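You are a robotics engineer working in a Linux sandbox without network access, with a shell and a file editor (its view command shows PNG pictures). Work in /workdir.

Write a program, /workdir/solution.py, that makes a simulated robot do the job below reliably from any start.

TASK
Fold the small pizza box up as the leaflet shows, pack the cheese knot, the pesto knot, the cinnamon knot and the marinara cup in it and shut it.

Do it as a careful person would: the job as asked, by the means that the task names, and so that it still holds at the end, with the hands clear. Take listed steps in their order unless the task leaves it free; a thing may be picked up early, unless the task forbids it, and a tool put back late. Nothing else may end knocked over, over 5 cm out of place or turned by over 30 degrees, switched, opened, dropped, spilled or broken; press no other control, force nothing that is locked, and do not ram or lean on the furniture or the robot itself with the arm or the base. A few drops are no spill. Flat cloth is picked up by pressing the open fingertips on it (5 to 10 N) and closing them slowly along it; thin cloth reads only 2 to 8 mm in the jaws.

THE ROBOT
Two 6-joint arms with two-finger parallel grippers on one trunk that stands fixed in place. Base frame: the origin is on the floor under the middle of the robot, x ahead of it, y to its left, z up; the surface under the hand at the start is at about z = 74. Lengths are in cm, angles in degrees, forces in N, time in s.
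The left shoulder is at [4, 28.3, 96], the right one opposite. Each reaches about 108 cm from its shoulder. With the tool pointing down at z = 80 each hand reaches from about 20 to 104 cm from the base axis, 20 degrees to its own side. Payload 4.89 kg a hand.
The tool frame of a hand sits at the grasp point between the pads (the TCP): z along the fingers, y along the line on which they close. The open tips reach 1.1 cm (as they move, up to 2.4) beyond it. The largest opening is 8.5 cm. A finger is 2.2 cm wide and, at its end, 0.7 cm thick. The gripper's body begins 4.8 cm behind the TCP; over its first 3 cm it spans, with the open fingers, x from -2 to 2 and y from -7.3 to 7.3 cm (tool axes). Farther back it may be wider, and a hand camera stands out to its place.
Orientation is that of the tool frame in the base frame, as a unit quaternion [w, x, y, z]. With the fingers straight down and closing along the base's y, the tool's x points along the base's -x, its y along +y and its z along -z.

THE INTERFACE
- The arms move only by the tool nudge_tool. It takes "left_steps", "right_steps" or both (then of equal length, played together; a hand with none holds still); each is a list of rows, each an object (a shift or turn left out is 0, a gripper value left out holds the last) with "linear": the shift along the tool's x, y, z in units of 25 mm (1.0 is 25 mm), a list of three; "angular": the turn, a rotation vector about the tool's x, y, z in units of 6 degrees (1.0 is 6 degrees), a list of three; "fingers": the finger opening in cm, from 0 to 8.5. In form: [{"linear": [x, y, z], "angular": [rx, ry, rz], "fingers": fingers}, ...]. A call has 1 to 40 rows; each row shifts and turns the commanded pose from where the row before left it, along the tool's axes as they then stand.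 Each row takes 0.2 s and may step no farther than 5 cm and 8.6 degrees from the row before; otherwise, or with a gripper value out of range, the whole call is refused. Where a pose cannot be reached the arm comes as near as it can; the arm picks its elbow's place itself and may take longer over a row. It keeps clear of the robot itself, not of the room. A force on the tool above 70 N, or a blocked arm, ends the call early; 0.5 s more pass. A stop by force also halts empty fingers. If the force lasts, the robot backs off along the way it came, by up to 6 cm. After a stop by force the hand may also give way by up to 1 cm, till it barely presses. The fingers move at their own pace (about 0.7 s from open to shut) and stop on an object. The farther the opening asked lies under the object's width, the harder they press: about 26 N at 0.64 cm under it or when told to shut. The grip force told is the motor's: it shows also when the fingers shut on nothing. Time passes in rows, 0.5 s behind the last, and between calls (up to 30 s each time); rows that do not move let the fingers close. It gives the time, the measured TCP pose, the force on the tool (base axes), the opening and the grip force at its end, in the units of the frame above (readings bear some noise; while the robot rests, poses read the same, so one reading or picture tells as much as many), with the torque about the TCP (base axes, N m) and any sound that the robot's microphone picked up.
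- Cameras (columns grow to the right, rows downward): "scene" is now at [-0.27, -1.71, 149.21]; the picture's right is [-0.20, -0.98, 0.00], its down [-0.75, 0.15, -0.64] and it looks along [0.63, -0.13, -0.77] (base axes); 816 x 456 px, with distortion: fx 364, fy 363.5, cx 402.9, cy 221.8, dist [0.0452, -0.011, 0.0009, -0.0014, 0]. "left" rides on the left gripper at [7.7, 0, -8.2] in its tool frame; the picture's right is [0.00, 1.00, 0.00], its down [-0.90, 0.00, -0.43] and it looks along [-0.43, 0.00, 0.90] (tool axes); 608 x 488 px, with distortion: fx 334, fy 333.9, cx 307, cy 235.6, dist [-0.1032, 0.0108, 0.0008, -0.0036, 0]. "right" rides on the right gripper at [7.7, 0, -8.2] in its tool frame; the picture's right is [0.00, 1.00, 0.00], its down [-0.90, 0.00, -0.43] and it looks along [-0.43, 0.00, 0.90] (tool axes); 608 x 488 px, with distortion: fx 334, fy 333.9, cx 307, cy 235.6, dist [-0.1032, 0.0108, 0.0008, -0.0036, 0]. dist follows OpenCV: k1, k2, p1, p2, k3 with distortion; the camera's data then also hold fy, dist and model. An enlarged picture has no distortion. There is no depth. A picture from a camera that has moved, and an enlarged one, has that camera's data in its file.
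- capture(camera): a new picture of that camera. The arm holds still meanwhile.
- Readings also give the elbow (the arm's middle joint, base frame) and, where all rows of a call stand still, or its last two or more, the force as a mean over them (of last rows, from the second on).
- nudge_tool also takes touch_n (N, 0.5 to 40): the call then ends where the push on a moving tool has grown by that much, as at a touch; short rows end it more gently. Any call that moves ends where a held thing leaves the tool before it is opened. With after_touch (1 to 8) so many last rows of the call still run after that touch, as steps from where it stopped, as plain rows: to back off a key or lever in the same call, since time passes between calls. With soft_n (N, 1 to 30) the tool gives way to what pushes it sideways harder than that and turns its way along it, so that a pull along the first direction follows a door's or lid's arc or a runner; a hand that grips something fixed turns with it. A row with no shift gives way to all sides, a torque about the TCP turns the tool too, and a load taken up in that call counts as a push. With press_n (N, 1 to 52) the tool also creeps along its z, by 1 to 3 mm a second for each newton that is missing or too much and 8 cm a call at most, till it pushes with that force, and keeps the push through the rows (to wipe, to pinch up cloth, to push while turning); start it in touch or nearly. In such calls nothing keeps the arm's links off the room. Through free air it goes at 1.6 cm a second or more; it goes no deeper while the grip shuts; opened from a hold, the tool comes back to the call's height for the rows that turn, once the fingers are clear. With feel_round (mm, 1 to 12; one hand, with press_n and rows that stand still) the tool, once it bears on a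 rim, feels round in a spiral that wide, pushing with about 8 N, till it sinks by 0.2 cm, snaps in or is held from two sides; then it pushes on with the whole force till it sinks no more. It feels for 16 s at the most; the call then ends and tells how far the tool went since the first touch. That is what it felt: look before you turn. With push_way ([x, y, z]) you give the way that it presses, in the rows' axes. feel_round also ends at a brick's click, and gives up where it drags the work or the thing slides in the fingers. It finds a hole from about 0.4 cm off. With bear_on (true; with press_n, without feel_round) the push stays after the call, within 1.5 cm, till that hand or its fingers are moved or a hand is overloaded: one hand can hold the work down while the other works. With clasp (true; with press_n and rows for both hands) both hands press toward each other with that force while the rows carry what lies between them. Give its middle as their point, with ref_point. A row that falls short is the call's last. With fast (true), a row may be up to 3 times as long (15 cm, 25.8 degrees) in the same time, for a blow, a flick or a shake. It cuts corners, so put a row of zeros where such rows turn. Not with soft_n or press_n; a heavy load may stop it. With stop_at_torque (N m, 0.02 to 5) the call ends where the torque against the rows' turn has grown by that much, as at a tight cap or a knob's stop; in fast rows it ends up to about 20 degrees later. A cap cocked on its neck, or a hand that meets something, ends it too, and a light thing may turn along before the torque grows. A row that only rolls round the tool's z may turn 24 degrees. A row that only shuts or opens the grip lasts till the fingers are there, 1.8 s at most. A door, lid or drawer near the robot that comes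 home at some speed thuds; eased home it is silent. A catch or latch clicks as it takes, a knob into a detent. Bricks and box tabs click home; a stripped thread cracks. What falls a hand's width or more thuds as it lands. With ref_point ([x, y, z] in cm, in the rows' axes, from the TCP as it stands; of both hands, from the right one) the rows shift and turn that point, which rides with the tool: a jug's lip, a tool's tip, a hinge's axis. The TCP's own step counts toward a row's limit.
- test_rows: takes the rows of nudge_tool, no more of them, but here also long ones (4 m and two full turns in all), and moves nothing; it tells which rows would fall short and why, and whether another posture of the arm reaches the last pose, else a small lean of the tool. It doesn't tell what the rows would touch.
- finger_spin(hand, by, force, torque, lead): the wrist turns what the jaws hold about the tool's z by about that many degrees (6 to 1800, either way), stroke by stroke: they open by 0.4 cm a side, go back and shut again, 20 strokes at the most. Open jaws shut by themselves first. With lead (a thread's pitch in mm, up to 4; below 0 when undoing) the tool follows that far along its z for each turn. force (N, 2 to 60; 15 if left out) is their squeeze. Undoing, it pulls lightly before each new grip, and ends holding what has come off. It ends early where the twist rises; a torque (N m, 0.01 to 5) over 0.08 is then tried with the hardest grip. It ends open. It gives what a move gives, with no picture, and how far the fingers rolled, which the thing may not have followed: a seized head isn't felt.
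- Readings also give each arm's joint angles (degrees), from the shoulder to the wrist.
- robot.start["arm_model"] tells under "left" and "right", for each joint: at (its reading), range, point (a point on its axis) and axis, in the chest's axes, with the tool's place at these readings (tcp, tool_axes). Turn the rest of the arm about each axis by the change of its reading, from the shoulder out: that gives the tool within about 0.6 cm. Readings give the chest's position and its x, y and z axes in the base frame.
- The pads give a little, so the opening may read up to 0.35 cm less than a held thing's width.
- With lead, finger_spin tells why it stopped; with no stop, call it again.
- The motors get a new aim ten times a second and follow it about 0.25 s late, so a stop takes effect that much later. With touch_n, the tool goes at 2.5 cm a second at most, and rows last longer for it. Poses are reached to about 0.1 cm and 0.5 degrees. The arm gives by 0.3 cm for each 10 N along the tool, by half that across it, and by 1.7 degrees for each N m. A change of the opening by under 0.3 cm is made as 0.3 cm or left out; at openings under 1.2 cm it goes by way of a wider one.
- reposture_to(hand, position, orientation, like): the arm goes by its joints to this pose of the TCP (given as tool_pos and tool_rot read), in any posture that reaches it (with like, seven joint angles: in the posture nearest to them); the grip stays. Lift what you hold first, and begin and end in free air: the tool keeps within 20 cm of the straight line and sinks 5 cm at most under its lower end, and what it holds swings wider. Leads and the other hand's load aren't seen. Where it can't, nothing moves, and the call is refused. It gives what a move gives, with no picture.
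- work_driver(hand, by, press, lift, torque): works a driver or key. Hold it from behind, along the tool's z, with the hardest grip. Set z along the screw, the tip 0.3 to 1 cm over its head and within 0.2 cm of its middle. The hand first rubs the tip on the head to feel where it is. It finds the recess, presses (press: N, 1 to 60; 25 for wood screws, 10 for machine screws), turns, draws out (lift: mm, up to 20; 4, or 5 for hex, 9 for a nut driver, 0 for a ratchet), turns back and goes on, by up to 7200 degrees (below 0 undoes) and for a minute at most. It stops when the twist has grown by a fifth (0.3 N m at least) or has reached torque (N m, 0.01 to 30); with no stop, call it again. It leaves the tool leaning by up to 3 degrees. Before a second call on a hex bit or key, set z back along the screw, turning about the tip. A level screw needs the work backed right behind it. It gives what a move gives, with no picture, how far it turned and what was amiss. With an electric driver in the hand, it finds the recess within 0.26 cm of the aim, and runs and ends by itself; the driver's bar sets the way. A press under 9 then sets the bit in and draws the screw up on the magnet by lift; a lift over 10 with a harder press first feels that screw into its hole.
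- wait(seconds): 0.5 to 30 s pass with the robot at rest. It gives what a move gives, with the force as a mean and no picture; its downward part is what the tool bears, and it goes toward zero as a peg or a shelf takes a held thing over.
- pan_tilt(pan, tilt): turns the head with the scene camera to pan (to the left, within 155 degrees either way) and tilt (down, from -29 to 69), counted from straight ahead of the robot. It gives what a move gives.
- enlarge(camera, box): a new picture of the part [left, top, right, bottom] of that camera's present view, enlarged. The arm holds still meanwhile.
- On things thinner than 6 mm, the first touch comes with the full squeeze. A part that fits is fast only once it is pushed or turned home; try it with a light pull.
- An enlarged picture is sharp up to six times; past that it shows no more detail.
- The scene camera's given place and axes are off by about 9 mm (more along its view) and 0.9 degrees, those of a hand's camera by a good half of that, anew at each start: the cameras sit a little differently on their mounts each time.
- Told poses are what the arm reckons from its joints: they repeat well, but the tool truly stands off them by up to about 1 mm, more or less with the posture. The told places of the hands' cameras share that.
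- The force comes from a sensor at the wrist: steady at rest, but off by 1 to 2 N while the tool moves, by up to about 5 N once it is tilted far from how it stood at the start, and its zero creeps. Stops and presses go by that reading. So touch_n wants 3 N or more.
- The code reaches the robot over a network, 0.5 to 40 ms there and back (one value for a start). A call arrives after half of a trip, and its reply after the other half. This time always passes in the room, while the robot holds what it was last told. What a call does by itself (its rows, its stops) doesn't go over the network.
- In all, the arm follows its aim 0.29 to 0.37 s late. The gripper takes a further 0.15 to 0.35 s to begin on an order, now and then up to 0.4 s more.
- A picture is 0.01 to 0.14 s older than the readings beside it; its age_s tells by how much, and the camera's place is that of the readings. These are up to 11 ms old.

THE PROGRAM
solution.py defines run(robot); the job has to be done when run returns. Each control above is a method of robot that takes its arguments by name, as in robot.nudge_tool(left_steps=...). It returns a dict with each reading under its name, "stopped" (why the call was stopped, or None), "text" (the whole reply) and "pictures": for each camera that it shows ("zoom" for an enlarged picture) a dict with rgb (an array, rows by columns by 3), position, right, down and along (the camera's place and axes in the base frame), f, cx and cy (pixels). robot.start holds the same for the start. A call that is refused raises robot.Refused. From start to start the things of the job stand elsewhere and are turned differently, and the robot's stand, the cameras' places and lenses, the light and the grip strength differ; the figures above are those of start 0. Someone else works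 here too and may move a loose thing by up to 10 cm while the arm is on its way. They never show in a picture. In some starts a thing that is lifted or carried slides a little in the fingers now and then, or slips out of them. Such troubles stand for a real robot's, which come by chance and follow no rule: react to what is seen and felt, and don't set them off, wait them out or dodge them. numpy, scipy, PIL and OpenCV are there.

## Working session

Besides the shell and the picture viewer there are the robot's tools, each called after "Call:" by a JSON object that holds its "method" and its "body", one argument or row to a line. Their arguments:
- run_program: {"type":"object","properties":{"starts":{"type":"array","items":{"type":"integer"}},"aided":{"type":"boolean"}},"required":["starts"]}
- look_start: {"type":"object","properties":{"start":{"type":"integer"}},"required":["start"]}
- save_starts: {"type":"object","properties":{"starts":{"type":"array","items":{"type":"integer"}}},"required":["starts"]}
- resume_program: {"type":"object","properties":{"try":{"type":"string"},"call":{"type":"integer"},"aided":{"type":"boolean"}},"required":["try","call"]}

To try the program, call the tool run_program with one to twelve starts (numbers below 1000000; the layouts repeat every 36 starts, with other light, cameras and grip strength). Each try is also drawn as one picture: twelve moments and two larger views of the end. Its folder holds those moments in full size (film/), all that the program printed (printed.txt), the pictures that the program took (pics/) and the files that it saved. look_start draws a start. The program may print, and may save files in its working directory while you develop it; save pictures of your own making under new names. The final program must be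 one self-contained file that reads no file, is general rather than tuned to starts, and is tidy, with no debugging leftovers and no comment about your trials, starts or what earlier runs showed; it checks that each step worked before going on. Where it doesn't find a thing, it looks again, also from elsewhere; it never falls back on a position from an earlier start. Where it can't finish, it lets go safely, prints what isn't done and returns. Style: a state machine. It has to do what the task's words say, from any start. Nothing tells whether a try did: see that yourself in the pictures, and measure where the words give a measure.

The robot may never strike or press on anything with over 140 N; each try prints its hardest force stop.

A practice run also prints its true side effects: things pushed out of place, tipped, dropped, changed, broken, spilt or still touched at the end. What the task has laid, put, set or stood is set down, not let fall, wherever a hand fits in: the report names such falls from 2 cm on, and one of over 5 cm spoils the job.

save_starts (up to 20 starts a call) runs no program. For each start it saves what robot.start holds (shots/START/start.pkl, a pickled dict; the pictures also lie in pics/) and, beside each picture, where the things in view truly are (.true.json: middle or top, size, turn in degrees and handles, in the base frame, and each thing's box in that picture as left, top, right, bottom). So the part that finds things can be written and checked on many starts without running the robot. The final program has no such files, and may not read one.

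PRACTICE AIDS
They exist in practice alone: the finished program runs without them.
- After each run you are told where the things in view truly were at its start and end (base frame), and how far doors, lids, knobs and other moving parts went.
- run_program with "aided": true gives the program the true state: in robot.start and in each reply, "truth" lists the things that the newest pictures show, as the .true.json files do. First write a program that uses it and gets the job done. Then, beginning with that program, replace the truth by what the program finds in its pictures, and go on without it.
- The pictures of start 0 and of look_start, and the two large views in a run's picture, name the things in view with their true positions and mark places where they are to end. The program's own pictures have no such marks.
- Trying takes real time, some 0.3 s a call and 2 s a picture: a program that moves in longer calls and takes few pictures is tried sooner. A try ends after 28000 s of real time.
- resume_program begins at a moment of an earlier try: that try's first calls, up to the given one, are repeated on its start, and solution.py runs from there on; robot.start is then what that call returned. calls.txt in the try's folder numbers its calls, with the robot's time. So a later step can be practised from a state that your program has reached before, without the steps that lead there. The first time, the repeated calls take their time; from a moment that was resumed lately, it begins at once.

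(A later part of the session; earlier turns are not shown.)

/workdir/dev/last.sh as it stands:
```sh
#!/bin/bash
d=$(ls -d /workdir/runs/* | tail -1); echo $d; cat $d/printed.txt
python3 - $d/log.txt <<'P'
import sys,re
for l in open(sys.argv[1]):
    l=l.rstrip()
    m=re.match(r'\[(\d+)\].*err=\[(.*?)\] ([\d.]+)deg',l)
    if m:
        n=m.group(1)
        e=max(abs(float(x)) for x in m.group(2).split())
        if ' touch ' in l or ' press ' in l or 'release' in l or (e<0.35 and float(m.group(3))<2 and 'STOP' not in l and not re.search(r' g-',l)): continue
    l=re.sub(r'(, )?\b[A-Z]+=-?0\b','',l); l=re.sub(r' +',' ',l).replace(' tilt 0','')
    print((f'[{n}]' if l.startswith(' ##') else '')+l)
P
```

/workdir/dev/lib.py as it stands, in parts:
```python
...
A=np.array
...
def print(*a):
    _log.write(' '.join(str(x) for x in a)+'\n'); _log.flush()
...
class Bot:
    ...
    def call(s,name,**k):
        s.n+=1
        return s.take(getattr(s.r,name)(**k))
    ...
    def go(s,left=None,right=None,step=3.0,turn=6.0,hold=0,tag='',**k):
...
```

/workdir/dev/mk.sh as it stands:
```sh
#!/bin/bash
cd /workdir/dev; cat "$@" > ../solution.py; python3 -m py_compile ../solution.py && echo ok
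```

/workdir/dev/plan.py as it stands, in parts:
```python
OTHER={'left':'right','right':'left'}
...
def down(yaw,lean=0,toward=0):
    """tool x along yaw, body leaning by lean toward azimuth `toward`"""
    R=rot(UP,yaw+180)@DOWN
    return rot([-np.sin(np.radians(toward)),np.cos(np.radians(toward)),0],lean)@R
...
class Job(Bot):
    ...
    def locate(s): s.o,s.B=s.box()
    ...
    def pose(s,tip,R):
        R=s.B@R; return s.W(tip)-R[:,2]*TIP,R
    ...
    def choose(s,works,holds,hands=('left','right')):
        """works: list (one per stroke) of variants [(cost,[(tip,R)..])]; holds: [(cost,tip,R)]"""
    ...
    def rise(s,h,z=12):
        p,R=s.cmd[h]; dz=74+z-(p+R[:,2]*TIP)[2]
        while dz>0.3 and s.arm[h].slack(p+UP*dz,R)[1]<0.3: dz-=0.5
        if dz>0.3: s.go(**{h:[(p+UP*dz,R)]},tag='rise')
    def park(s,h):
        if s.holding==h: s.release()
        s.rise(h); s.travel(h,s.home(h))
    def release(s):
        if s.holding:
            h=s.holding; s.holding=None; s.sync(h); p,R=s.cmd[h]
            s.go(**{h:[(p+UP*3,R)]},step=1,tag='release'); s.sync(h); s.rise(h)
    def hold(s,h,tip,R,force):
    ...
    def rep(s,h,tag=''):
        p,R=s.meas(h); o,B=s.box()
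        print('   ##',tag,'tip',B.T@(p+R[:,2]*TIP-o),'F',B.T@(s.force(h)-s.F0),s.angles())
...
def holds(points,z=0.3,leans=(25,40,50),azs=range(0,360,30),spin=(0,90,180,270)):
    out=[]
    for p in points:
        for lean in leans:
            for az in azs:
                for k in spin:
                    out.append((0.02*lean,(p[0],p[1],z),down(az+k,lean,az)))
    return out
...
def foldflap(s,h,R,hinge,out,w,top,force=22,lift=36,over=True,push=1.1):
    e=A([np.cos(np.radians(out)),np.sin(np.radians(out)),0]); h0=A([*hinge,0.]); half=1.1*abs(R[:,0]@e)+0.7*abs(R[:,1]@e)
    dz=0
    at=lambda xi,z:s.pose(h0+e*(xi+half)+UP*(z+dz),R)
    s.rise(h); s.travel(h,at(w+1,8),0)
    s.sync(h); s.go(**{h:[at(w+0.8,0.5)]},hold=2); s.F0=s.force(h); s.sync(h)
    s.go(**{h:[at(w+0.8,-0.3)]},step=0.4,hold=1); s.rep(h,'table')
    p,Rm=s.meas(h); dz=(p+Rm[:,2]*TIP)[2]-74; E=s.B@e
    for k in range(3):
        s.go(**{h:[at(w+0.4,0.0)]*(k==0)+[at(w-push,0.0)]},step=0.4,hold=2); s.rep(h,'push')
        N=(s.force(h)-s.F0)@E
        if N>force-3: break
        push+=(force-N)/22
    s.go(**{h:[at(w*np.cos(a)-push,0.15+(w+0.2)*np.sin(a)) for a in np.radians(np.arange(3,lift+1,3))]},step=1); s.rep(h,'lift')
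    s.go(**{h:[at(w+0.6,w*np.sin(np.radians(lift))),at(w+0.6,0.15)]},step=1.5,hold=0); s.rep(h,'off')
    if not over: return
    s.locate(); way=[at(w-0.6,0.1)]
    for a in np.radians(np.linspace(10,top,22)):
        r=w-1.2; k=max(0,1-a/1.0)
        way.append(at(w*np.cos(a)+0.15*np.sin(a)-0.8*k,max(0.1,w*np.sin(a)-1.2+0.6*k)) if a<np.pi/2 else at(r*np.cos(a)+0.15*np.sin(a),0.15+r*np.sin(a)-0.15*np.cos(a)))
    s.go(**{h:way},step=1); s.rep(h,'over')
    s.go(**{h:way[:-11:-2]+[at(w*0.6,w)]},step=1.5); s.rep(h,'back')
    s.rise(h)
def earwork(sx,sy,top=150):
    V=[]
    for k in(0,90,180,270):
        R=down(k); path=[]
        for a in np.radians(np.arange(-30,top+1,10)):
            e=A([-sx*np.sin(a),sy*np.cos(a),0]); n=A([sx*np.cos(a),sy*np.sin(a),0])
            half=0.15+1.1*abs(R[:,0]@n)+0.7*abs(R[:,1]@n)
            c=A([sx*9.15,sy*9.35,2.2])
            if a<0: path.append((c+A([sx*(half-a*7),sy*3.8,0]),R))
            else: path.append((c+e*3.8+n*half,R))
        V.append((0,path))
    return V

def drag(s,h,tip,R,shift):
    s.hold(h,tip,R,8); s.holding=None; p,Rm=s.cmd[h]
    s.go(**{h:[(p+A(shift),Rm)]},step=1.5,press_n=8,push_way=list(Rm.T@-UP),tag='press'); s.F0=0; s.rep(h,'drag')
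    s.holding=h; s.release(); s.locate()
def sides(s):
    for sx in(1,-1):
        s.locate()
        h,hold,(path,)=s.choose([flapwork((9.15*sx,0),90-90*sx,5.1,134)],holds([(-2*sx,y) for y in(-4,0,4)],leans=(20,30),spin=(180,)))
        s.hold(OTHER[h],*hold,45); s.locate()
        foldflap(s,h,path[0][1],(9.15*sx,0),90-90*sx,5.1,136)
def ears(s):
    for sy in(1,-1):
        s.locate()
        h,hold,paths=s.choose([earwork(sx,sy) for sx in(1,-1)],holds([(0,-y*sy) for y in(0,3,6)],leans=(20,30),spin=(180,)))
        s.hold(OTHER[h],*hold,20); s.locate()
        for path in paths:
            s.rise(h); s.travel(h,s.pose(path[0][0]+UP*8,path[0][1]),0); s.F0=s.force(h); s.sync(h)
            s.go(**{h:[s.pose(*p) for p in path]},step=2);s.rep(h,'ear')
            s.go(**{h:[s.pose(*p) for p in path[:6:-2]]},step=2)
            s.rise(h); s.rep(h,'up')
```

Call:
{"method": "run_program", "body": {
  "starts": [13],
  "aided": true
}}

```text
start 13: the program ran to its end; ended at 184 s after 72 calls; force stops 0; side effects: none; picture: runs/015_start13/film.png
truly, at the start (base frame, cm): small pizza box middle [72.6, -3.1, 74.1], turned -162.0 degrees; cheese knot middle [60.9, 28.3, 75.7], turned 111.0 degrees; small pizza box inside top [72.7, -3.3, 74.3], turned -162.0 degrees; pesto knot middle [57.9, 36.1, 75.7], turned 161.0 degrees; cinnamon knot middle [53.1, 25.3, 75.7], turned -149.0 degrees; marinara cup middle [50.0, 33.1, 75.7], turned 111.0 degrees; small pizza box right side middle [61.5, -6.7, 74.1], turned to 0.0 degrees (shut 90.0, open 0.0); order tray middle [55.5, 30.7, 74.6], turned 111.0 degrees; small pizza box right front ear middle [57.8, 5.0, 74.1], turned to -0.0 degrees (shut 90.0, open 0.0); small pizza box right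 back ear middle [65.2, -18.3, 74.1], turned to 0.0 degrees (shut 90.0, open 0.0); small pizza box front wall middle [68.9, 8.5, 74.1], turned to -0.0 degrees (shut 90.0, open 0.0); small pizza box wall top middle [68.1, 11.3, 74.1], turned to -0.0 degrees (shut 90.0, open 0.0); small pizza box back wall middle [76.3, -14.8, 74.1], turned to -0.0 degrees (shut 90.0, open 0.0); small pizza box inner wall middle [67.2, 14.0, 74.1], turned to 0.0 degrees (shut 90.0, open 0.0); small pizza box right lid wing middle [69.8, -29.5, 74.1], turned to 0.0 degrees (shut 90.0, open 0.0); small pizza box left side middle [83.8, 0.4, 74.1], turned to -0.0 degrees (shut 90.0, open 0.0)
truly, at the end (base frame, cm): small pizza box middle [69.4, -3.1, 74.2], turned -160.0 degrees; cheese knot middle [60.9, 28.3, 75.7], turned 111.0 degrees; small pizza box inside top [69.5, -3.2, 74.3], turned -160.0 degrees; pesto knot middle [57.9, 36.1, 75.7], turned 161.0 degrees; cinnamon knot middle [53.1, 25.3, 75.7], turned -149.0 degrees; marinara cup middle [50.0, 33.1, 75.7], turned 111.0 degrees; order tray middle [55.5, 30.7, 74.6], turned 111.0 degrees; small pizza box right lid wing middle [67.7, -29.5, 74.1], turned to -0.0 degrees (shut 90.0, open 0.0); small pizza box right back ear middle [65.7, -15.3, 77.6], turned to 72.0 degrees (shut 90.0, open 0.0); small pizza box inner wall middle [63.3, 13.8, 74.2], turned to -0.0 degrees (shut 90.0, open 0.0); small pizza box right side middle [59.9, -6.5, 76.5], turned to 66.9 degrees (shut 90.0, open 0.0); small pizza box right front ear middle [58.8, 4.0, 77.6], turned to 71.4 degrees (shut 90.0, open 0.0)
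truly, parts that move: small pizza box right side turns from 90 (shut) to 0 (open) degrees: 0 at the start, 0 to 134.3 on the way, 66.9 at the end; small pizza box right front ear turns from 90 (shut) to 0 (open) degrees: -0 at the start, -0.3 to 140.6 on the way, 71.4 at the end; small pizza box right back ear turns from 90 (shut) to 0 (open) degrees: 0 at the start, -0.3 to 140.9 on the way, 72 at the end; small pizza box front wall turns from 90 (shut) to 0 (open) degrees: -0 at the start, -0 to 0.1 on the way, 0 at the end; small pizza box wall top turns from 90 (shut) to 0 (open) degrees: -0 at the start, -0 to -0 on the way, -0 at the end; small pizza box back wall turns from 90 (shut) to 0 (open) degrees: -0 at the start, -0 to -0 on the way, -0 at the end; small pizza box inner wall turns from 90 (shut) to 0 (open) degrees: 0 at the start, 0 to 0 on the way, -0 at the end; small pizza box right lid wing turns from 90 (shut) to 0 (open) degrees: 0 at the start, 0 to 0 on the way, -0 at the end
```

```bash
/workdir/dev/last.sh
```

```text
/workdir/runs/015_start13
[5] ## drag tip [ 1.14 -0.42 0.31] F [-1.28 0.57 5.5 ] box [68.9, -3.1, 74.1] -160.0 | 
choose 0.44929953230473496 right hold (-2, 4, 0.3) z [ 0.25 0.43 -0.87] x [0.43 0.75 0.5 ] work [(array([ 0., 0., -1.]), array([ 1., -0., 0.]))]
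[15] ## table tip [16.26 -0.07 -0.01] F [2.81 1. 5.7 ] box [69.0, -3.1, 74.1] -160.0 | 
[16] t=38.3 right p=[54.97 -8.06 76.41] err=[-0.54 -0.09 0.05] 1.1deg F=[-17.3 -6. 6.7] op=0.0 gf=13.0
[16] ## push tip [15.33 -0.18 0.04] F [18.69 -0.1 6.1 ] box [69.4, -3.0, 74.1] -160.0 | 
[17] t=39.5 right p=[55.1 -8.01 76.41] err=[-0.55 -0.09 0.05] 1.2deg F=[-18.7 -5.4 6.3] op=0.0 gf=13.2
[17] ## push tip [15.39 -0.25 0.04] F [19.8 -1.14 5.7 ] box [69.6, -3.0, 74.1] -160.0 | 
[18] t=42.5 right p=[56.16 -7.65 79.57] err=[-0.41 -0.06 -0.06] 0.8deg F=[-12.5 -3.4 3.6] op=0.0 gf=12.9
[18] ## lift tip [14.25 -0.23 3.2 ] F [13.29 -0.9 3. ] box [69.6, -3.0, 74.1] -160.0 | , RS=39
[19] ## off tip [16.59 -0.2 0.21] F [ 0. 0. -0.5] box [69.6, -3.0, 74.1] -160.0 | , RS=14
[20] ## over tip [ 7.65 -0.02 3.02] F [6.01 0.15 1.1 ] box [69.6, -3.0, 74.1] -160.0 | , RS=134
[21] ## back tip [13.24 -0. 5.1 ] F [ 0.26 0.12 -0.8 ] box [69.6, -3.0, 74.1] -160.0 | , RS=68
choose 0.4492995323047474 left hold (2, -4, 0.3) z [-0.25 -0.43 -0.87] x [-0.43 -0.75 0.5 ] work [(array([ 0., 0., -1.]), array([-1., 0., 0.]))]
[32] ## table tip [-16.15 -0.03 0. ] F [ 0.41 -2.38 5.9 ] box [69.3, -3.0, 74.1] -160.0 | , RS=68
[33] t=81.2 left p=[83.62 2.22 76.56] err=[0.93 0.35 0.19] 2.5deg F=[29.3 4.8 0.3] op=0.0 gf=13.2
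[33] ## push tip [-15.34 0.01 0.19] F [-29.47 6.15 0.3 ] box [69.3, -3.0, 74.1] -160.0 | , LS=2, RS=68
[34] t=84.2 left p=[82.25 1.71 80.09] err=[0.47 0.17 0.45] 1.4deg F=[14.2 3.5 7. ] op=0.0 gf=12.8
[34] ## lift tip [-13.84 0.01 3.72] F [-14.84 2.21 7. ] box [69.3, -3.0, 74.1] -160.0 | , LS=46, RS=68
[35] ## off tip [-15.92 -0.01 0.14] F [-0.16 -0.15 0.8 ] box [69.3, -3.0, 74.1] -160.0 | , LS=19, RS=68
[36] ## over tip [-7.71 -0.05 3.01] F [-4.69 -1.49 1.9 ] box [69.3, -3.0, 74.1] -160.0 | , LS=134, RS=68
[37] ## back tip [-13.21 -0.06 5.06] F [-0.43 0.58 0. ] box [69.3, -3.0, 74.1] -160.0 | , LS=68, RS=68
choose 3.5528578498828005 right hold (0, -6, 0.3) z [ 0.43 0.25 -0.87] x [0.75 0.43 0.5 ] work [(array([ 0., 0., -1.]), array([ 1., -0., 0.])), (array([ 0., 0., -1.]), array([0., 1., 0.]))]
[47] ## ear tip [6.12 6.68 2.27] F [-0.52 0.62 0.2 ] box [69.4, -3.0, 74.1] -160.0 | , LS=68, RBE=141, RS=66
[49] ## up tip [ 7.15 12.81 11.97] F [-0.29 -0.21 -0.1 ] box [69.4, -3.0, 74.1] -160.0 | , LS=68, RBE=72, RS=66
[51] ## ear tip [-6.04 6.73 2.25] F [0.26 0.12 0.4 ] box [69.4, -3.0, 74.1] -160.0 | , LBE=141, LS=66, RBE=72, RS=66
[53] ## up tip [-7.08 12.87 11.99] F [-0.35 -0.09 -0.2 ] box [69.4, -3.0, 74.1] -160.0 | , LBE=72, LS=64, RS=66
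choose 3.8118817657450497 left hold (0, 6, 0.3) z [-0. -0.5 -0.87] x [-0. -0.87 0.5 ] work [(array([ 0., 0., -1.]), array([ 1., -0., 0.])), (array([ 0., 0., -1.]), array([ 1., -0., 0.]))]
[61] ## ear tip [ 6.01 -6.79 2.15] F [ 0.33 -0.55 0.2 ] box [69.4, -3.0, 74.1] -160.0 | , LBE=72, LS=64, RBE=72, RFE=141, RS=67
[63] ## up tip [ 7.11 -12.93 12.05] F [-0.09 0.35 -0.5 ] box [69.4, -3.0, 74.1] -160.0 | , LBE=72, LS=64, RBE=72, RFE=71, RS=67
[65] ## ear tip [-5.89 -6.74 2.18] F [ 0.21 -0.29 -0.1 ] box [69.4, -3.0, 74.1] -160.0 | , LBE=72, LFE=139, LS=66, RBE=72, RFE=71, RS=67
[67] ## up tip [ -7.06 -12.9 12. ] F [-0.38 0.14 0.1 ] box [69.4, -3.0, 74.1] -160.0 | , LBE=72, LFE=71, LS=66, RBE=72, RS=67
wall 248.30015897750854
```

```bash
cd /workdir/dev; cat > e8.py <<'P'

def run(robot):
    s=Job(robot); s.locate(); s.F0=A([0,0,0.]); h='right'; R=down(0); w=5.1
    at=lambda xi,z:s.pose(A([9.15+xi+1.1,0,z]),R)
    def path(top):
        way=[]
        for a in np.radians(np.linspace(60,top,10)):
            r=w-1.2
            way.append(at(w*np.cos(a)+0.15*np.sin(a),w*np.sin(a)-1.2) if a<np.pi/2 else at(r*np.cos(a)+0.15*np.sin(a),0.15+r*np.sin(a)-0.15*np.cos(a)))
        return way
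    for top,t in((136,0),(136,0),(136,2),(136,5),(136,10),(145,0),(155,0),(165,0),(165,5)):
        way=path(top)
        s.go(right=way,step=1.5); s.rep(h,f'over {top}')
        if t: s.call('wait',seconds=t); s.rep(h,f'held {t}')
        s.go(right=way[::-2]+[way[0]],step=2.5); s.rep(h,'back')
    s.call('wait',seconds=10); s.rep(h,'later')
P
./mk.sh lib.py kin.py plan.py e8.py
```

```text
ok
```

Call:
{"method": "resume_program", "body": {
  "try": "015_start13",
  "call": 21,
  "aided": true
}}

```text
start 13: the program ran to its end; ended at 126 s after 23 calls; force stops 0; side effects: knot box is still touched; picture: runs/016_start13/film.png
truly, at the start (base frame, cm): small pizza box middle [72.6, -3.1, 74.1], turned -162.0 degrees; cheese knot middle [60.9, 28.3, 75.7], turned 111.0 degrees; small pizza box inside top [72.7, -3.3, 74.3], turned -162.0 degrees; pesto knot middle [57.9, 36.1, 75.7], turned 161.0 degrees; cinnamon knot middle [53.1, 25.3, 75.7], turned -149.0 degrees; marinara cup middle [50.0, 33.1, 75.7], turned 111.0 degrees; small pizza box right side middle [61.5, -6.7, 74.1], turned to 0.0 degrees (shut 90.0, open 0.0); order tray middle [55.5, 30.7, 74.6], turned 111.0 degrees; small pizza box right front ear middle [57.8, 5.0, 74.1], turned to -0.0 degrees (shut 90.0, open 0.0); small pizza box right back ear middle [65.2, -18.3, 74.1], turned to 0.0 degrees (shut 90.0, open 0.0); small pizza box front wall middle [68.9, 8.5, 74.1], turned to -0.0 degrees (shut 90.0, open 0.0); small pizza box wall top middle [68.1, 11.3, 74.1], turned to -0.0 degrees (shut 90.0, open 0.0); small pizza box back wall middle [76.3, -14.8, 74.1], turned to -0.0 degrees (shut 90.0, open 0.0); small pizza box inner wall middle [67.2,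 14.0, 74.1], turned to 0.0 degrees (shut 90.0, open 0.0); small pizza box right lid wing middle [69.8, -29.5, 74.1], turned to 0.0 degrees (shut 90.0, open 0.0); small pizza box left side middle [83.8, 0.4, 74.1], turned to -0.0 degrees (shut 90.0, open 0.0)
truly, at the end (base frame, cm): small pizza box middle [69.7, -3.0, 74.1], turned -160.0 degrees; cheese knot middle [60.9, 28.3, 75.7], turned 111.0 degrees; small pizza box inside top [69.7, -3.2, 74.3], turned -160.0 degrees; pesto knot middle [57.9, 36.1, 75.7], turned 161.0 degrees; cinnamon knot middle [53.1, 25.3, 75.7], turned -149.0 degrees; marinara cup middle [50.0, 33.1, 75.7], turned 111.0 degrees; small pizza box right side middle [61.2, -6.0, 76.7], turned to 94.1 degrees (shut 90.0, open 0.0); small pizza box back wall middle [73.7, -14.5, 74.1], turned to 0.0 degrees (shut 90.0, open 0.0); small pizza box left side middle [80.7, 0.9, 74.2], turned to 0.0 degrees (shut 90.0, open 0.0); small pizza box right back ear middle [63.3, -17.5, 76.8], turned to -40.0 degrees (shut 90.0, open 0.0); small pizza box right front ear middle [55.6, 4.3, 76.8], turned to -40.0 degrees (shut 90.0, open 0.0); small pizza box left back ear middle [84.7, -10.6, 74.2], turned to 0.1 degrees (shut 90.0, open 0.0); small pizza box front wall middle [65.6, 8.5, 74.2], turned to 0.0 degrees (shut 90.0, open 0.0); small pizza box left front ear middle [76.6, 12.4, 74.2], turned to 0.0 degrees (shut 90.0, open 0.0); small pizza box wall top middle [64.6, 11.2, 74.2], turned to -0.0 degrees (shut 90.0, open 0.0); small pizza box inner wall middle [63.6, 13.9, 74.2], turned to -0.0 degrees (shut 90.0, open 0.0)
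truly, parts that move: small pizza box right side turns from 90 (shut) to 0 (open) degrees: 0 at the start, 0 to 159.3 on the way, 94.1 at the end; small pizza box right front ear turns from 90 (shut) to 0 (open) degrees: -0 at the start, -73.2 to -0 on the way, -40 at the end; small pizza box right back ear turns from 90 (shut) to 0 (open) degrees: 0 at the start, -73.2 to 0.1 on the way, -40 at the end; small pizza box front wall turns from 90 (shut) to 0 (open) degrees: -0 at the start, -0 to 0.1 on the way, 0 at the end; small pizza box wall top turns from 90 (shut) to 0 (open) degrees: -0 at the start, -0 to -0 on the way, -0 at the end; small pizza box back wall turns from 90 (shut) to 0 (open) degrees: -0 at the start, -0 to -0 on the way, 0 at the end; small pizza box inner wall turns from 90 (shut) to 0 (open) degrees: 0 at the start, 0 to 0 on the way, -0 at the end; small pizza box right lid wing turns from 90 (shut) to 0 (open) degrees: 0 at the start, 0 to 0 on the way, -0 at the end
```

```bash
/workdir/dev/last.sh | grep '##' | cut -c1-160
```

```text
[1] ## over 136 tip [ 7.61 -0.05 3.04] F [ 4.32 -0.4 1.7 ] box [69.6, -3.0, 74.1] -160.0 | , RS=134
[2] ## back tip [12.92 -0.07 3.24] F [-0.06 0.13 0.1 ] box [69.6, -3.0, 74.1] -160.0 | , RS=72
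[3] ## over 136 tip [ 7.63 -0.04 3.02] F [4.64 0.76 2.4 ] box [69.6, -3.0, 74.1] -160.0 | , RS=134
[4] ## back tip [12.92 -0.05 3.25] F [-0.23 -0.34 0.1 ] box [69.6, -3.0, 74.1] -160.0 | , RFE=-1, RS=74
[5] ## over 136 tip [ 7.63 -0.03 3. ] F [ 4.66 -0.63 1.6 ] box [69.6, -3.0, 74.1] -160.0 | , RBE=-1, RFE=-1, RS=134
[5] ## held 2 tip [ 7.63 -0.03 3. ] F [ 4.73 -0.45 1.4 ] box [69.6, -3.0, 74.1] -160.0 | , RBE=-1, RFE=-1, RS=134
[7] ## back tip [12.94 -0.08 3.24] F [-0.7 -0.17 0. ] box [69.6, -3.0, 74.1] -160.0 | , RBE=-1, RFE=-1, RS=78
[8] ## over 136 tip [ 7.65 -0.06 3.02] F [ 4.51 -0.47 2.1 ] box [69.6, -3.0, 74.1] -160.0 | , RBE=-1, RFE=-1, RS=135
[8] ## held 5 tip [ 7.64 -0.05 3.01] F [ 4.23 -0.37 2.1 ] box [69.6, -3.0, 74.1] -160.0 | , RBE=-1, RFE=-1, RS=135
[10] ## back tip [12.88 -0.07 3.2 ] F [-0.32 0.01 -0.1 ] box [69.6, -3.0, 74.1] -160.0 | , RBE=-1, RFE=-1, RS=80
[11] ## over 136 tip [ 7.62 -0.04 3. ] F [4.02 1.41 1.9 ] box [69.6, -3.0, 74.1] -160.0 | , RBE=-1, RFE=-1, RS=135
[11] ## held 10 tip [ 7.61 -0.04 3. ] F [4.09 1.6 1.7 ] box [69.6, -3.0, 74.1] -160.0 | , RBE=-1, RFE=-1, RS=135
[13] ## back tip [12.93 -0.11 3.23] F [-0.03 -0.09 -0.3 ] box [69.6, -3.0, 74.1] -160.0 | , RBE=-1, RFE=-1, RS=80
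[14] ## over 145 tip [ 7.37 -0.03 2.73] F [10.3 0.51 5.8 ] box [69.6, -3.0, 74.1] -160.0 | , RBE=-10, RFE=-10, RS=140
[15] ## back tip [12.87 -0.09 3.23] F [-0.22 -0.03 -0.1 ] box [69.6, -3.0, 74.1] -160.0 | , RS=81
[16] ## over 155 tip [ 7.24 -0.05 2.43] F [15.71 1.94 15. ] box [69.7, -3.0, 74.1] -160.0 | , RBE=-21, RFE=-21, RS=145
[17] ## back tip [13.03 -0.13 3.21] F [-0.35 -0.09 -0.2 ] box [69.7, -3.0, 74.1] -160.0 | , RBE=-9, RFE=-9, RS=83
[18] ## over 165 tip [ 7.05 -0.07 2.11] F [19.36 1.15 21.5 ] box [69.7, -3.0, 74.1] -160.0 | , RBE=-38, RFE=-38, RS=151
[19] ## back tip [13.06 -0.09 3.21] F [-0.45 -0.37 0.4 ] box [69.7, -3.0, 74.1] -160.0 | , RBE=-27, RFE=-27, RS=86
[20] ## over 165 tip [ 6.87 -0.08 1.74] F [ 9.24 -0.06 11.7 ] box [69.7, -3.0, 74.1] -160.0 | , RBE=-63, RFE=-63, RS=157
[20] ## held 5 tip [ 6.8 -0.06 1.63] F [ 7.3 -0.1 10.1] box [69.7, -3.0, 74.1] -160.0 | , RBE=-73, RFE=-73, RS=159
[22] ## back tip [13.05 -0.08 3.19] F [-0.47 0.17 0.1 ] box [69.7, -3.0, 74.1] -160.0 | , RBE=-40, RFE=-40, RS=94
[22] ## later tip [13.04 -0.07 3.18] F [-0.56 0.21 -0.1 ] box [69.7, -3.0, 74.1] -160.0 | , RBE=-40, RFE=-40, RS=94
```

```bash
cd /workdir/dev; python3 - <<'P'
s=open('plan.py').read()
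s=s.replace("s.go(**{h:way},step=1); s.rep(h,'over')","s.go(**{h:way},step=1,hold=17); s.rep(h,'over')")
s=s.replace("step=2);s.rep(h,'ear')","step=2,hold=15);s.rep(h,'ear')").replace("def earwork(sx,sy,top=150)","def earwork(sx,sy,top=160)")
s+='''
def inner(phi,r):
    a=np.radians(phi); H=A([0,-9.65+.75*np.sin(a/2),5.2+.75*np.cos(a/2)])
    return H+r*A([0,np.sin(a),np.cos(a)])+0.15*A([0,-np.cos(a),np.sin(a)])
def front1(s):
    s.locate(); Y=A([0,1.,0])
    work=[(0,[(p,down(k)) for p in(A([0,-21.5,0]),A([0,-10.5,9]),A([0,-6.5,6]),A([0,-8.5,2]))]) for k in(0,180)]
    h,hold,(path,)=s.choose([work],holds([(x,y) for x in(-2,0,2) for y in (4,6,7.5)],leans=(20,30),spin=(180,)))
    s.hold(OTHER[h],*hold,35); s.locate(); R=path[0][1]
    foldflap(s,h,R,(0,-9.65),-90,10.5,0,force=10,lift=30,over=False,push=0.5)
    s.locate(); at=lambda p:s.pose(p,R); w=10.5
    way=[]
    for a in np.radians(np.arange(5,91,5)):
        k=max(0,1-a/1.0)
        way.append(at([0,-9.65-w*np.cos(a)-0.15*np.sin(a)-0.7+0.4*k,max(0.2,w*np.sin(a)-1.5)]))
    s.go(**{h:way[:9]},step=1.5); s.rep(h,'45')
    s.go(**{h:way[9:]},step=1.5); s.rep(h,'90')
    for a,b in((10,30),(40,60),(70,90)):
        s.go(**{h:[at(inner(f,3.3)-Y*0.7) for f in range(a,b+1,10)]},step=1); s.rep(h,'phi%d'%b)
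    return h,R
def front2(s,h,R):
    at=lambda y,z,op:s.pose([0,y,z],R)+(op,)
    s.go(**{h:[at(-6.5,5.8,0)]+[at(-6.5-op/2,5.8,op) for op in(0.8,1.6,2.5,3.4)]},hold=3); s.rep(h,'open')
    for z in(4.5,3.2,2.0):
        s.go(**{h:[at(-8.15,z,3.4)]},step=0.5); s.rep(h,'down')
    s.go(**{h:[at(-9.85+op/2,1.8,op) for op in(2.8,2.2,1.6)]},hold=3); s.rep(h,'shut')
    s.go(**{h:[at(-9.27,1.8,0)]},hold=6); s.rep(h,'squeeze')
    s.go(**{h:[at(-9.27,1.8,3)]},hold=4); s.rep(h,'let')
    s.rise(h); s.rep(h,'up')
'''
open('plan.py','w').write(s)
open('e7.py','w').write('''
def run(robot):
    s=Job(robot); s.locate(); t0=time.time()
    drag(s,'right',(0,0,.3),s.B.T@down(0),[-5,0,0])
    sides(s); ears(s); h,R=front1(s); front2(s,h,R)
    s.release(); s.park('left'); s.park('right')
    s.call('enlarge',camera='scene',box=[300,150,560,290]); print('wall',time.time()-t0)
''')
P
./mk.sh lib.py kin.py plan.py e7.py
```

```text
ok
```

Call:
{"method": "run_program", "body": {
  "starts": [13],
  "aided": true
}}

```text
start 13: the program ran to its end; ended at 247 s after 99 calls; force stops 0; side effects: none; picture: runs/017_start13/film.png
truly, at the start (base frame, cm): small pizza box middle [72.6, -3.1, 74.1], turned -162.0 degrees; cheese knot middle [60.9, 28.3, 75.7], turned 111.0 degrees; small pizza box inside top [72.7, -3.3, 74.3], turned -162.0 degrees; pesto knot middle [57.9, 36.1, 75.7], turned 161.0 degrees; cinnamon knot middle [53.1, 25.3, 75.7], turned -149.0 degrees; marinara cup middle [50.0, 33.1, 75.7], turned 111.0 degrees; small pizza box right side middle [61.5, -6.7, 74.1], turned to 0.0 degrees (shut 90.0, open 0.0); order tray middle [55.5, 30.7, 74.6], turned 111.0 degrees; small pizza box right front ear middle [57.8, 5.0, 74.1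], turned to -0.0 degrees (shut 90.0, open 0.0); small pizza box right back ear middle [65.2, -18.3, 74.1], turned to 0.0 degrees (shut 90.0, open 0.0); small pizza box front wall middle [68.9, 8.5, 74.1], turned to -0.0 degrees (shut 90.0, open 0.0); small pizza box wall top middle [68.1, 11.3, 74.1], turned to -0.0 degrees (shut 90.0, open 0.0); small pizza box back wall middle [76.3, -14.8, 74.1], turned to -0.0 degrees (shut 90.0, open 0.0); small pizza box inner wall middle [67.2, 14.0, 74.1], turned to 0.0 degrees (shut 90.0, open 0.0); small pizza box right lid wing middle [69.8, -29.5, 74.1], turned to 0.0 degrees (shut 90.0, open 0.0); small pizza box left side middle [83.8, 0.4, 74.1], turned to -0.0 degrees (shut 90.0, open 0.0)
truly, at the end (base frame, cm): small pizza box middle [69.3, -3.0, 74.2], turned -160.0 degrees; cheese knot middle [60.9, 28.3, 75.7], turned 111.0 degrees; small pizza box inside top [69.4, -3.2, 74.3], turned -160.0 degrees; pesto knot middle [57.9, 36.1, 75.7], turned 161.0 degrees; cinnamon knot middle [53.1, 25.3, 75.7], turned -149.0 degrees; marinara cup middle [50.0, 33.1, 75.7], turned 111.0 degrees; order tray middle [55.5, 30.7, 74.6], turned 111.0 degrees; small pizza box right lid wing middle [67.7, -29.5, 74.1], turned to -0.0 degrees (shut 90.0, open 0.0); small pizza box right back ear middle [62.6, -18.5, 74.3], turned to 0.1 degrees (shut 90.0, open 0.0); small pizza box inner wall middle [63.1, 13.8, 74.2], turned to -0.0 degrees (shut 90.0, open 0.0)
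truly, parts that move: small pizza box right side turns from 90 (shut) to 0 (open) degrees: 0 at the start, 0 to 3.2 on the way, 3.2 at the end; small pizza box right front ear turns from 90 (shut) to 0 (open) degrees: -0 at the start, -0 to -0 on the way, -0 at the end; small pizza box right back ear turns from 90 (shut) to 0 (open) degrees: 0 at the start, 0 to 0.1 on the way, 0.1 at the end; small pizza box front wall turns from 90 (shut) to 0 (open) degrees: -0 at the start, -0 to 0.6 on the way, 0.1 at the end; small pizza box wall top turns from 90 (shut) to 0 (open) degrees: -0 at the start, -0.4 to -0 on the way, -0.2 at the end; small pizza box back wall turns from 90 (shut) to 0 (open) degrees: -0 at the start, -0 to 0.1 on the way, -0 at the end; small pizza box inner wall turns from 90 (shut) to 0 (open) degrees: 0 at the start, -0.3 to 0 on the way, -0 at the end; small pizza box right lid wing turns from 90 (shut) to 0 (open) degrees: 0 at the start, 0 to 0 on the way, -0 at the end
```

```bash
/workdir/dev/last.sh | tail -n +18 | sed 's/ box \[/ [/' | cut -c1-220
```

```text
[37] ## over tip [-7.69 -0.09 3.06] F [-3.73 -0.88 1.1 ] [69.1, -3.0, 74.1] -160.0 | , LS=134, RS=3
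[38] ## back tip [-13.3 -0.06 5.1 ] F [ 1.32 -0.48 -0.8 ] [69.1, -3.0, 74.1] -160.0 | , LS=76, RS=3
choose 3.503056790587189 right hold (0, -6, 0.3) z [ 0. 0.5 -0.87] x [0. 0.87 0.5 ] work [(array([ 0., 0., -1.]), array([ 1., -0., 0.])), (array([ 0., 0., -1.]), array([ 1., -0., 0.]))]
[49] ## ear tip [6.48 6.33 2.23] F [ 0.2 0.25 -0.4 ] [69.1, -3.0, 74.1] -160.0 | , LS=76, RS=3
[51] ## up tip [ 7.85 13.2 12. ] F [0.17 0.47 0. ] [69.1, -3.0, 74.1] -160.0 | , LS=76, RS=3
[53] ## ear tip [-6.44 6.21 2.3 ] F [ 0.56 -0.21 0.5 ] [69.2, -3.0, 74.1] -160.0 | , LBE=151, LS=71, RS=3
[55] ## up tip [-7.7 13.18 12.07] F [ 0.41 -0.04 0. ] [69.2, -3.0, 74.1] -160.0 | , LBE=86, LS=71, RS=3
choose 3.777691195071395 left hold (0, 6, 0.3) z [-0. -0.5 -0.87] x [-0. -0.87 0.5 ] work [(array([ 0., 0., -1.]), array([ 1., -0., 0.])), (array([ 0., 0., -1.]), array([ 1., -0., 0.]))]
[63] ## ear tip [ 6.53 -6.27 2.15] F [-0.59 -0.74 0. ] [69.2, -3.0, 74.1] -160.0 | , LBE=86, LS=71, RS=3
[65] ## up tip [ 7.76 -13.12 11.95] F [ 0.09 -0.35 0. ] [69.2, -3.0, 74.1] -160.0 | , LBE=86, LS=71, RS=3
[67] ## ear tip [-6.47 -6.32 2.2 ] F [ 0.49 -0.71 0.4 ] [69.2, -3.0, 74.1] -160.0 | , LBE=86, LFE=150, LS=72, RS=3
[69] ## up tip [ -7.73 -13.22 11.96] F [-0.15 -0.69 -0.4 ] [69.2, -3.0, 74.1] -160.0 | , LBE=86, LFE=85, LS=72, RS=3
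choose 3.855312725912689 left hold (2, 7.5, 0.3) z [ 0.3 -0.17 -0.94] x [ 0.81 -0.47 0.34] work [(array([ 0., 0., -1.]), array([ 1., -0., 0.]))]
[78] ## table tip [ 0.16 -21.66 -0.01] F [ 2.91 -1.06 8.5 ] [69.3, -3.0, 74.1] -160.0 | , LBE=86, LFE=85, LS=72, RS=3
[79] ## push tip [ 0.15 -20.79 0.02] F [ 1.31 -12.18 4.5 ] [69.3, -3.0, 74.1] -160.0 | , LBE=86, LFE=85, LS=72, RS=3
[80] ## lift tip [ 0.2 -19.04 5.46] F [ 0.59 0.74 -0.7 ] [69.4, -3.0, 74.1] -160.0 | , FW=1, LBE=86, LFE=85, LS=72, RS=3
[81] ## off tip [ 0.18 -21.49 0.13] F [-0.31 0.32 0.1 ] [69.4, -3.0, 74.1] -160.0 | , FW=1, LBE=86, LFE=85, LS=72, RS=3
[82] ## 45 tip [ -0.03 -17.81 5.95] F [ 0.22 0.03 -0.4 ] [69.4, -3.0, 74.1] -160.0 | , LBE=86, LFE=85, LS=72, RS=3
[83] ## 90 tip [ -0.01 -10.51 8.98] F [ 0.39 -0.68 -0.2 ] [69.4, -3.0, 74.1] -160.0 | , LBE=86, LFE=85, LS=72, RS=3
[84] ## phi30 tip [-0.04 -8.62 8.88] F [0.22 0.03 0.3 ] [69.4, -3.0, 74.1] -160.0 | , LBE=86, LFE=85, LS=72, RS=3
[85] ## phi60 tip [-0.02 -7.15 7.68] F [0.48 0.15 0.2 ] [69.4, -3.0, 74.1] -160.0 | , LBE=86, LFE=85, LS=72, RS=3
[86] ## phi90 tip [-0.02 -6.52 5.9 ] F [ 0.34 -0.23 0.4 ] [69.4, -3.0, 74.1] -160.0 | , LBE=86, LFE=85, LS=72, RS=3
[87] ## open tip [-0.05 -8.23 5.82] F [ 0.1 0.28 -0.2 ] [69.4, -3.0, 74.1] -160.0 | , LBE=86, LFE=85, LS=72, RS=3
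[88] ## down tip [-0.06 -8.13 4.49] F [ 0.22 0.03 -0.1 ] [69.4, -3.0, 74.1] -160.0 | , LBE=86, LFE=85, LS=72, RS=3
[89] ## down tip [ 0. -8.17 3.25] F [0.44 0.05 0.4 ] [69.4, -3.0, 74.1] -160.0 | , LBE=86, LFE=85, LS=72, RS=3
[90] ## down tip [-0.03 -8.14 2.01] F [ 0.63 -0.02 0. ] [69.4, -3.0, 74.1] -160.0 | , LBE=86, LFE=85, LS=72, RS=3
[91] ## shut tip [-0.02 -9.01 1.86] F [0.57 0.11 0.4 ] [69.4, -3.0, 74.1] -160.0 | , LBE=86, LFE=85, LS=72, RS=3
[92] ## squeeze tip [-0.03 -9.25 1.78] F [ 0.63 -0.02 0.1 ] [69.4, -3.0, 74.1] -160.0 | , LBE=86, LFE=85, LS=72, RS=3
[93] ## let tip [ 0.04 -9.28 1.85] F [0.07 0.19 0.1 ] [69.4, -3.0, 74.1] -160.0 | , LBE=86, LFE=85, LS=72, RS=3
[94] ## up tip [-0.05 -9.32 12.01] F [ 0.2 -0.61 0.2 ] [69.4, -3.0, 74.1] -160.0 | , LBE=86, LFE=85, LS=72, RS=3
wall 389.6825659275055
```

```bash
cd /workdir; grep -v '^    \[' runs/017_start13/log.txt | sed -n '14,30p' | sed -E 's/(, )?\b[A-Z]+=-?0\b//g; s/ +/ /g' | cut -c1-200; grep -n 'tip \[ 16\|tip \[16' runs/017_start13/log.txt | head -3 | cut -c1-100
```

```text
[12] t=29.6 press left p=[72.19 -4.96 76.81] err=[ 0. 0.02 -0.1 ] 0.7deg F=[-12.8 5.7 44.9] op=0.0 gf=13.4 
[13] t=33.2 travel r0 g3.0 right p=[53.48 -8.75 84.27] err=[ 0.14 -0.06 -0.1 ] 0.3deg F=[0.1 0. 0.1] op=0.0 gf=18.3 
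[14] t=34.8 right p=[53.5 -8.57 76.92] err=[-0.02 0.05 0.05] 0.4deg F=[0.3 0.3 0.3] op=0.0 gf=18.4 
[15] t=36.2 right p=[53.54 -8.67 76.09] err=[ 0.02 -0.05 0.02] 0.6deg F=[-1.7 -1.7 2. ] op=0.0 gf=18.8 
 ## table tip [16.25 0.03 -0.28] F [2.56 1.2 1.7 ] box [68.8, -3.1, 74.1] -160.0 tilt 0 | 
[16] t=38.5 right p=[53.69 -8.62 76.15] err=[-1.62 -0.65 0.06] 3.3deg F=[-49.7 -23.1 18.4] op=0.0 gf=19.0 
 ## push tip [16.22 0.04 -0.22] F [54.99 4.89 18.1 ] box [68.8, -3.1, 74.1] -160.0 tilt 0 | 
[17] t=41.5 right p=[56.25 -7.65 79.27] err=[ 0.03 -0.01 -0.09] 0.4deg F=[ 0.2 0.1 -0.6] op=0.0 gf=18.5 
 ## lift tip [13.36 -0.01 2.9 ] F [ 0.16 0.15 -0.9 ] box [68.8, -3.1, 74.1] -160.0 tilt 0 | 
[18] t=42.9 right p=[53.72 -8.58 76.39] err=[ 0.01 -0.02 0.15] 0.3deg F=[-1.1 -0.9 3.7] op=0.0 gf=19.2 
 ## off tip [16.05 0. 0.02] F [1.73 0.65 3.4 ] box [68.8, -3.1, 74.1] -160.0 tilt 0 | 
[20] t=52.4 right p=[61.79 -5.77 78.98] err=[ 0.08 -0.09 -0.08] 0.4deg F=[ 0.1 -0.4 -0.4] op=0.0 gf=18.0 
 ## over tip [8.11 0.01 2.61] F [ 0.43 0.59 -0.7 ] box [69.4, -3.0, 74.1] -160.0 tilt 0 | , RS=3
[21] t=54.4 right p=[56.39 -7.59 81.14] err=[ 0.1 0.06 -0.05] 0.3deg F=[ 0.5 0.1 -0.2] op=0.0 gf=18.2 
 ## back tip [13.8 -0.13 4.77] F [-0.12 0.26 -0.5 ] box [69.4, -3.0, 74.1] -160.0 tilt 0 | , RS=3
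[22] t=55.7 rise right p=[56.37 -7.69 88.36] err=[ 0.08 -0.04 -0.01] 0.4deg F=[ 0.2 0.2 -0.3] op=0.0 gf=18.5 
choose 0.4492995323047714 left hold (2, -4, 0.3) z [-0.25 -0.43 -0.87] x [-0.43 -0.75 0.5 ] work [(array([ 0., 0., -1.]), array([-1., 0., 0.]))]
18:   ## table tip [16.25  0.03 -0.28] F [2.56 1.2  1.7 ] box [68.8, -3.1, 74.1] -160.0 tilt 0 | BW=
20:   ## push tip [16.22  0.04 -0.22] F [54.99  4.89 18.1 ] box [68.8, -3.1, 74.1] -160.0 tilt 0 | B
24:   ## off tip [16.05  0.    0.02] F [1.73 0.65 3.4 ] box [68.8, -3.1, 74.1] -160.0 tilt 0 | BW=0,
```

```bash
cd /workdir/dev; python3 - <<'P'
s=open('plan.py').read()
i=s.index('def front1'); j=s.index('def front2')
s=s[:i]+'''def front1(s):
    s.locate(); Y=A([0,1.,0])
    work=[(0,[(A([0,-21.5,0]),down(k)),(A([0,-10.5,9]),down(k)),(A([0,-6.5,6]),down(k+d)),(A([0,-8.5,2]),down(k+d))]) for k in(90,270) for d in(90,-90)]
    h,hold,(path,)=s.choose([work],holds([(x,y) for x in(-2,0,2) for y in (4,6,7.5)],leans=(20,30),spin=(180,)))
    s.hold(OTHER[h],*hold,35); s.locate(); R=path[0][1]
    foldflap(s,h,R,(0,-9.65),-90,10.5,0,force=12,lift=30,over=False,push=0.5)
    s.locate(); at=lambda p:s.pose(p,R); w=10.5
    way=[]
    for a in np.radians(np.arange(5,91,5)):
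        k=max(0,1-a/1.0)
        way.append(at([0,-9.65-w*np.cos(a)-0.15*np.sin(a)-1.1+0.4*k,max(0.2,w*np.sin(a)-1.5)]))
    s.go(**{h:way[:9]},step=1.5); s.rep(h,'45')
    s.go(**{h:way[9:]},step=1.5); s.rep(h,'90')
    for a,b in((10,30),(40,60),(70,90)):
        s.go(**{h:[at(inner(f,3.6)-Y*1.1) for f in range(a,b+1,10)]},step=1); s.rep(h,'phi%d'%b)
    R=path[-1][1]
    s.go(**{h:[s.pose([0,-6.5,5.8],R)]},turn=8); s.rep(h,'spin')
    return h,R
'''+s[j:]
open('plan.py','w').write(s)
P
sed -i 's/\[-5,0,0\]/[-3.5,1.5,0]/' e7.py; ./mk.sh lib.py kin.py plan.py e7.py
```

```text
ok
```

Call:
{"method": "run_program", "body": {
  "starts": [13],
  "aided": true
}}

```text
start 13: the program ran to its end; ended at 257 s after 100 calls; force stops 0; side effects: none; picture: runs/018_start13/film.png
truly, at the start (base frame, cm): small pizza box middle [72.6, -3.1, 74.1], turned -162.0 degrees; cheese knot middle [60.9, 28.3, 75.7], turned 111.0 degrees; small pizza box inside top [72.7, -3.3, 74.3], turned -162.0 degrees; pesto knot middle [57.9, 36.1, 75.7], turned 161.0 degrees; cinnamon knot middle [53.1, 25.3, 75.7], turned -149.0 degrees; marinara cup middle [50.0, 33.1, 75.7], turned 111.0 degrees; small pizza box right side middle [61.5, -6.7, 74.1], turned to 0.0 degrees (shut 90.0, open 0.0); order tray middle [55.5, 30.7, 74.6], turned 111.0 degrees; small pizza box right front ear middle [57.8, 5.0, 74.1], turned to -0.0 degrees (shut 90.0, open 0.0); small pizza box right back ear middle [65.2, -18.3, 74.1], turned to 0.0 degrees (shut 90.0, open 0.0); small pizza box front wall middle [68.9, 8.5, 74.1], turned to -0.0 degrees (shut 90.0, open 0.0); small pizza box wall top middle [68.1, 11.3, 74.1], turned to -0.0 degrees (shut 90.0, open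 0.0); small pizza box back wall middle [76.3, -14.8, 74.1], turned to -0.0 degrees (shut 90.0, open 0.0); small pizza box inner wall middle [67.2, 14.0, 74.1], turned to 0.0 degrees (shut 90.0, open 0.0); small pizza box right lid wing middle [69.8, -29.5, 74.1], turned to 0.0 degrees (shut 90.0, open 0.0); small pizza box left side middle [83.8, 0.4, 74.1], turned to -0.0 degrees (shut 90.0, open 0.0)
truly, at the end (base frame, cm): small pizza box middle [70.7, -2.0, 74.2], turned -161.0 degrees; cheese knot middle [60.9, 28.3, 75.7], turned 111.0 degrees; small pizza box inside top [70.8, -2.1, 74.3], turned -161.0 degrees; pesto knot middle [57.9, 36.1, 75.7], turned 161.0 degrees; cinnamon knot middle [53.1, 25.3, 75.7], turned -149.0 degrees; marinara cup middle [50.0, 33.1, 75.7], turned 111.0 degrees; order tray middle [55.5, 30.7, 74.6], turned 111.0 degrees; small pizza box right lid wing middle [68.6, -28.4, 74.1], turned to -0.0 degrees (shut 90.0, open 0.0); small pizza box right back ear middle [67.1, -13.4, 77.4], turned to 84.4 degrees (shut 90.0, open 0.0); small pizza box inner wall middle [64.8, 15.0, 74.4], turned to 1.2 degrees (shut 90.0, open 0.0)
truly, parts that move: small pizza box right side turns from 90 (shut) to 0 (open) degrees: 0 at the start, 0 to 134.9 on the way, 73 at the end; small pizza box right front ear turns from 90 (shut) to 0 (open) degrees: -0 at the start, -1.2 to 152.1 on the way, 86 at the end; small pizza box right back ear turns from 90 (shut) to 0 (open) degrees: 0 at the start, -1.2 to 149.3 on the way, 84.4 at the end; small pizza box front wall turns from 90 (shut) to 0 (open) degrees: -0 at the start, -0 to 0.8 on the way, 0.8 at the end; small pizza box wall top turns from 90 (shut) to 0 (open) degrees: -0 at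 the start, -0.5 to 1.1 on the way, 1.1 at the end; small pizza box back wall turns from 90 (shut) to 0 (open) degrees: -0 at the start, -0 to -0 on the way, 0 at the end; small pizza box inner wall turns from 90 (shut) to 0 (open) degrees: 0 at the start, -0.5 to 1.2 on the way, 1.2 at the end; small pizza box right lid wing turns from 90 (shut) to 0 (open) degrees: 0 at the start, 0 to 0 on the way, -0 at the end
```

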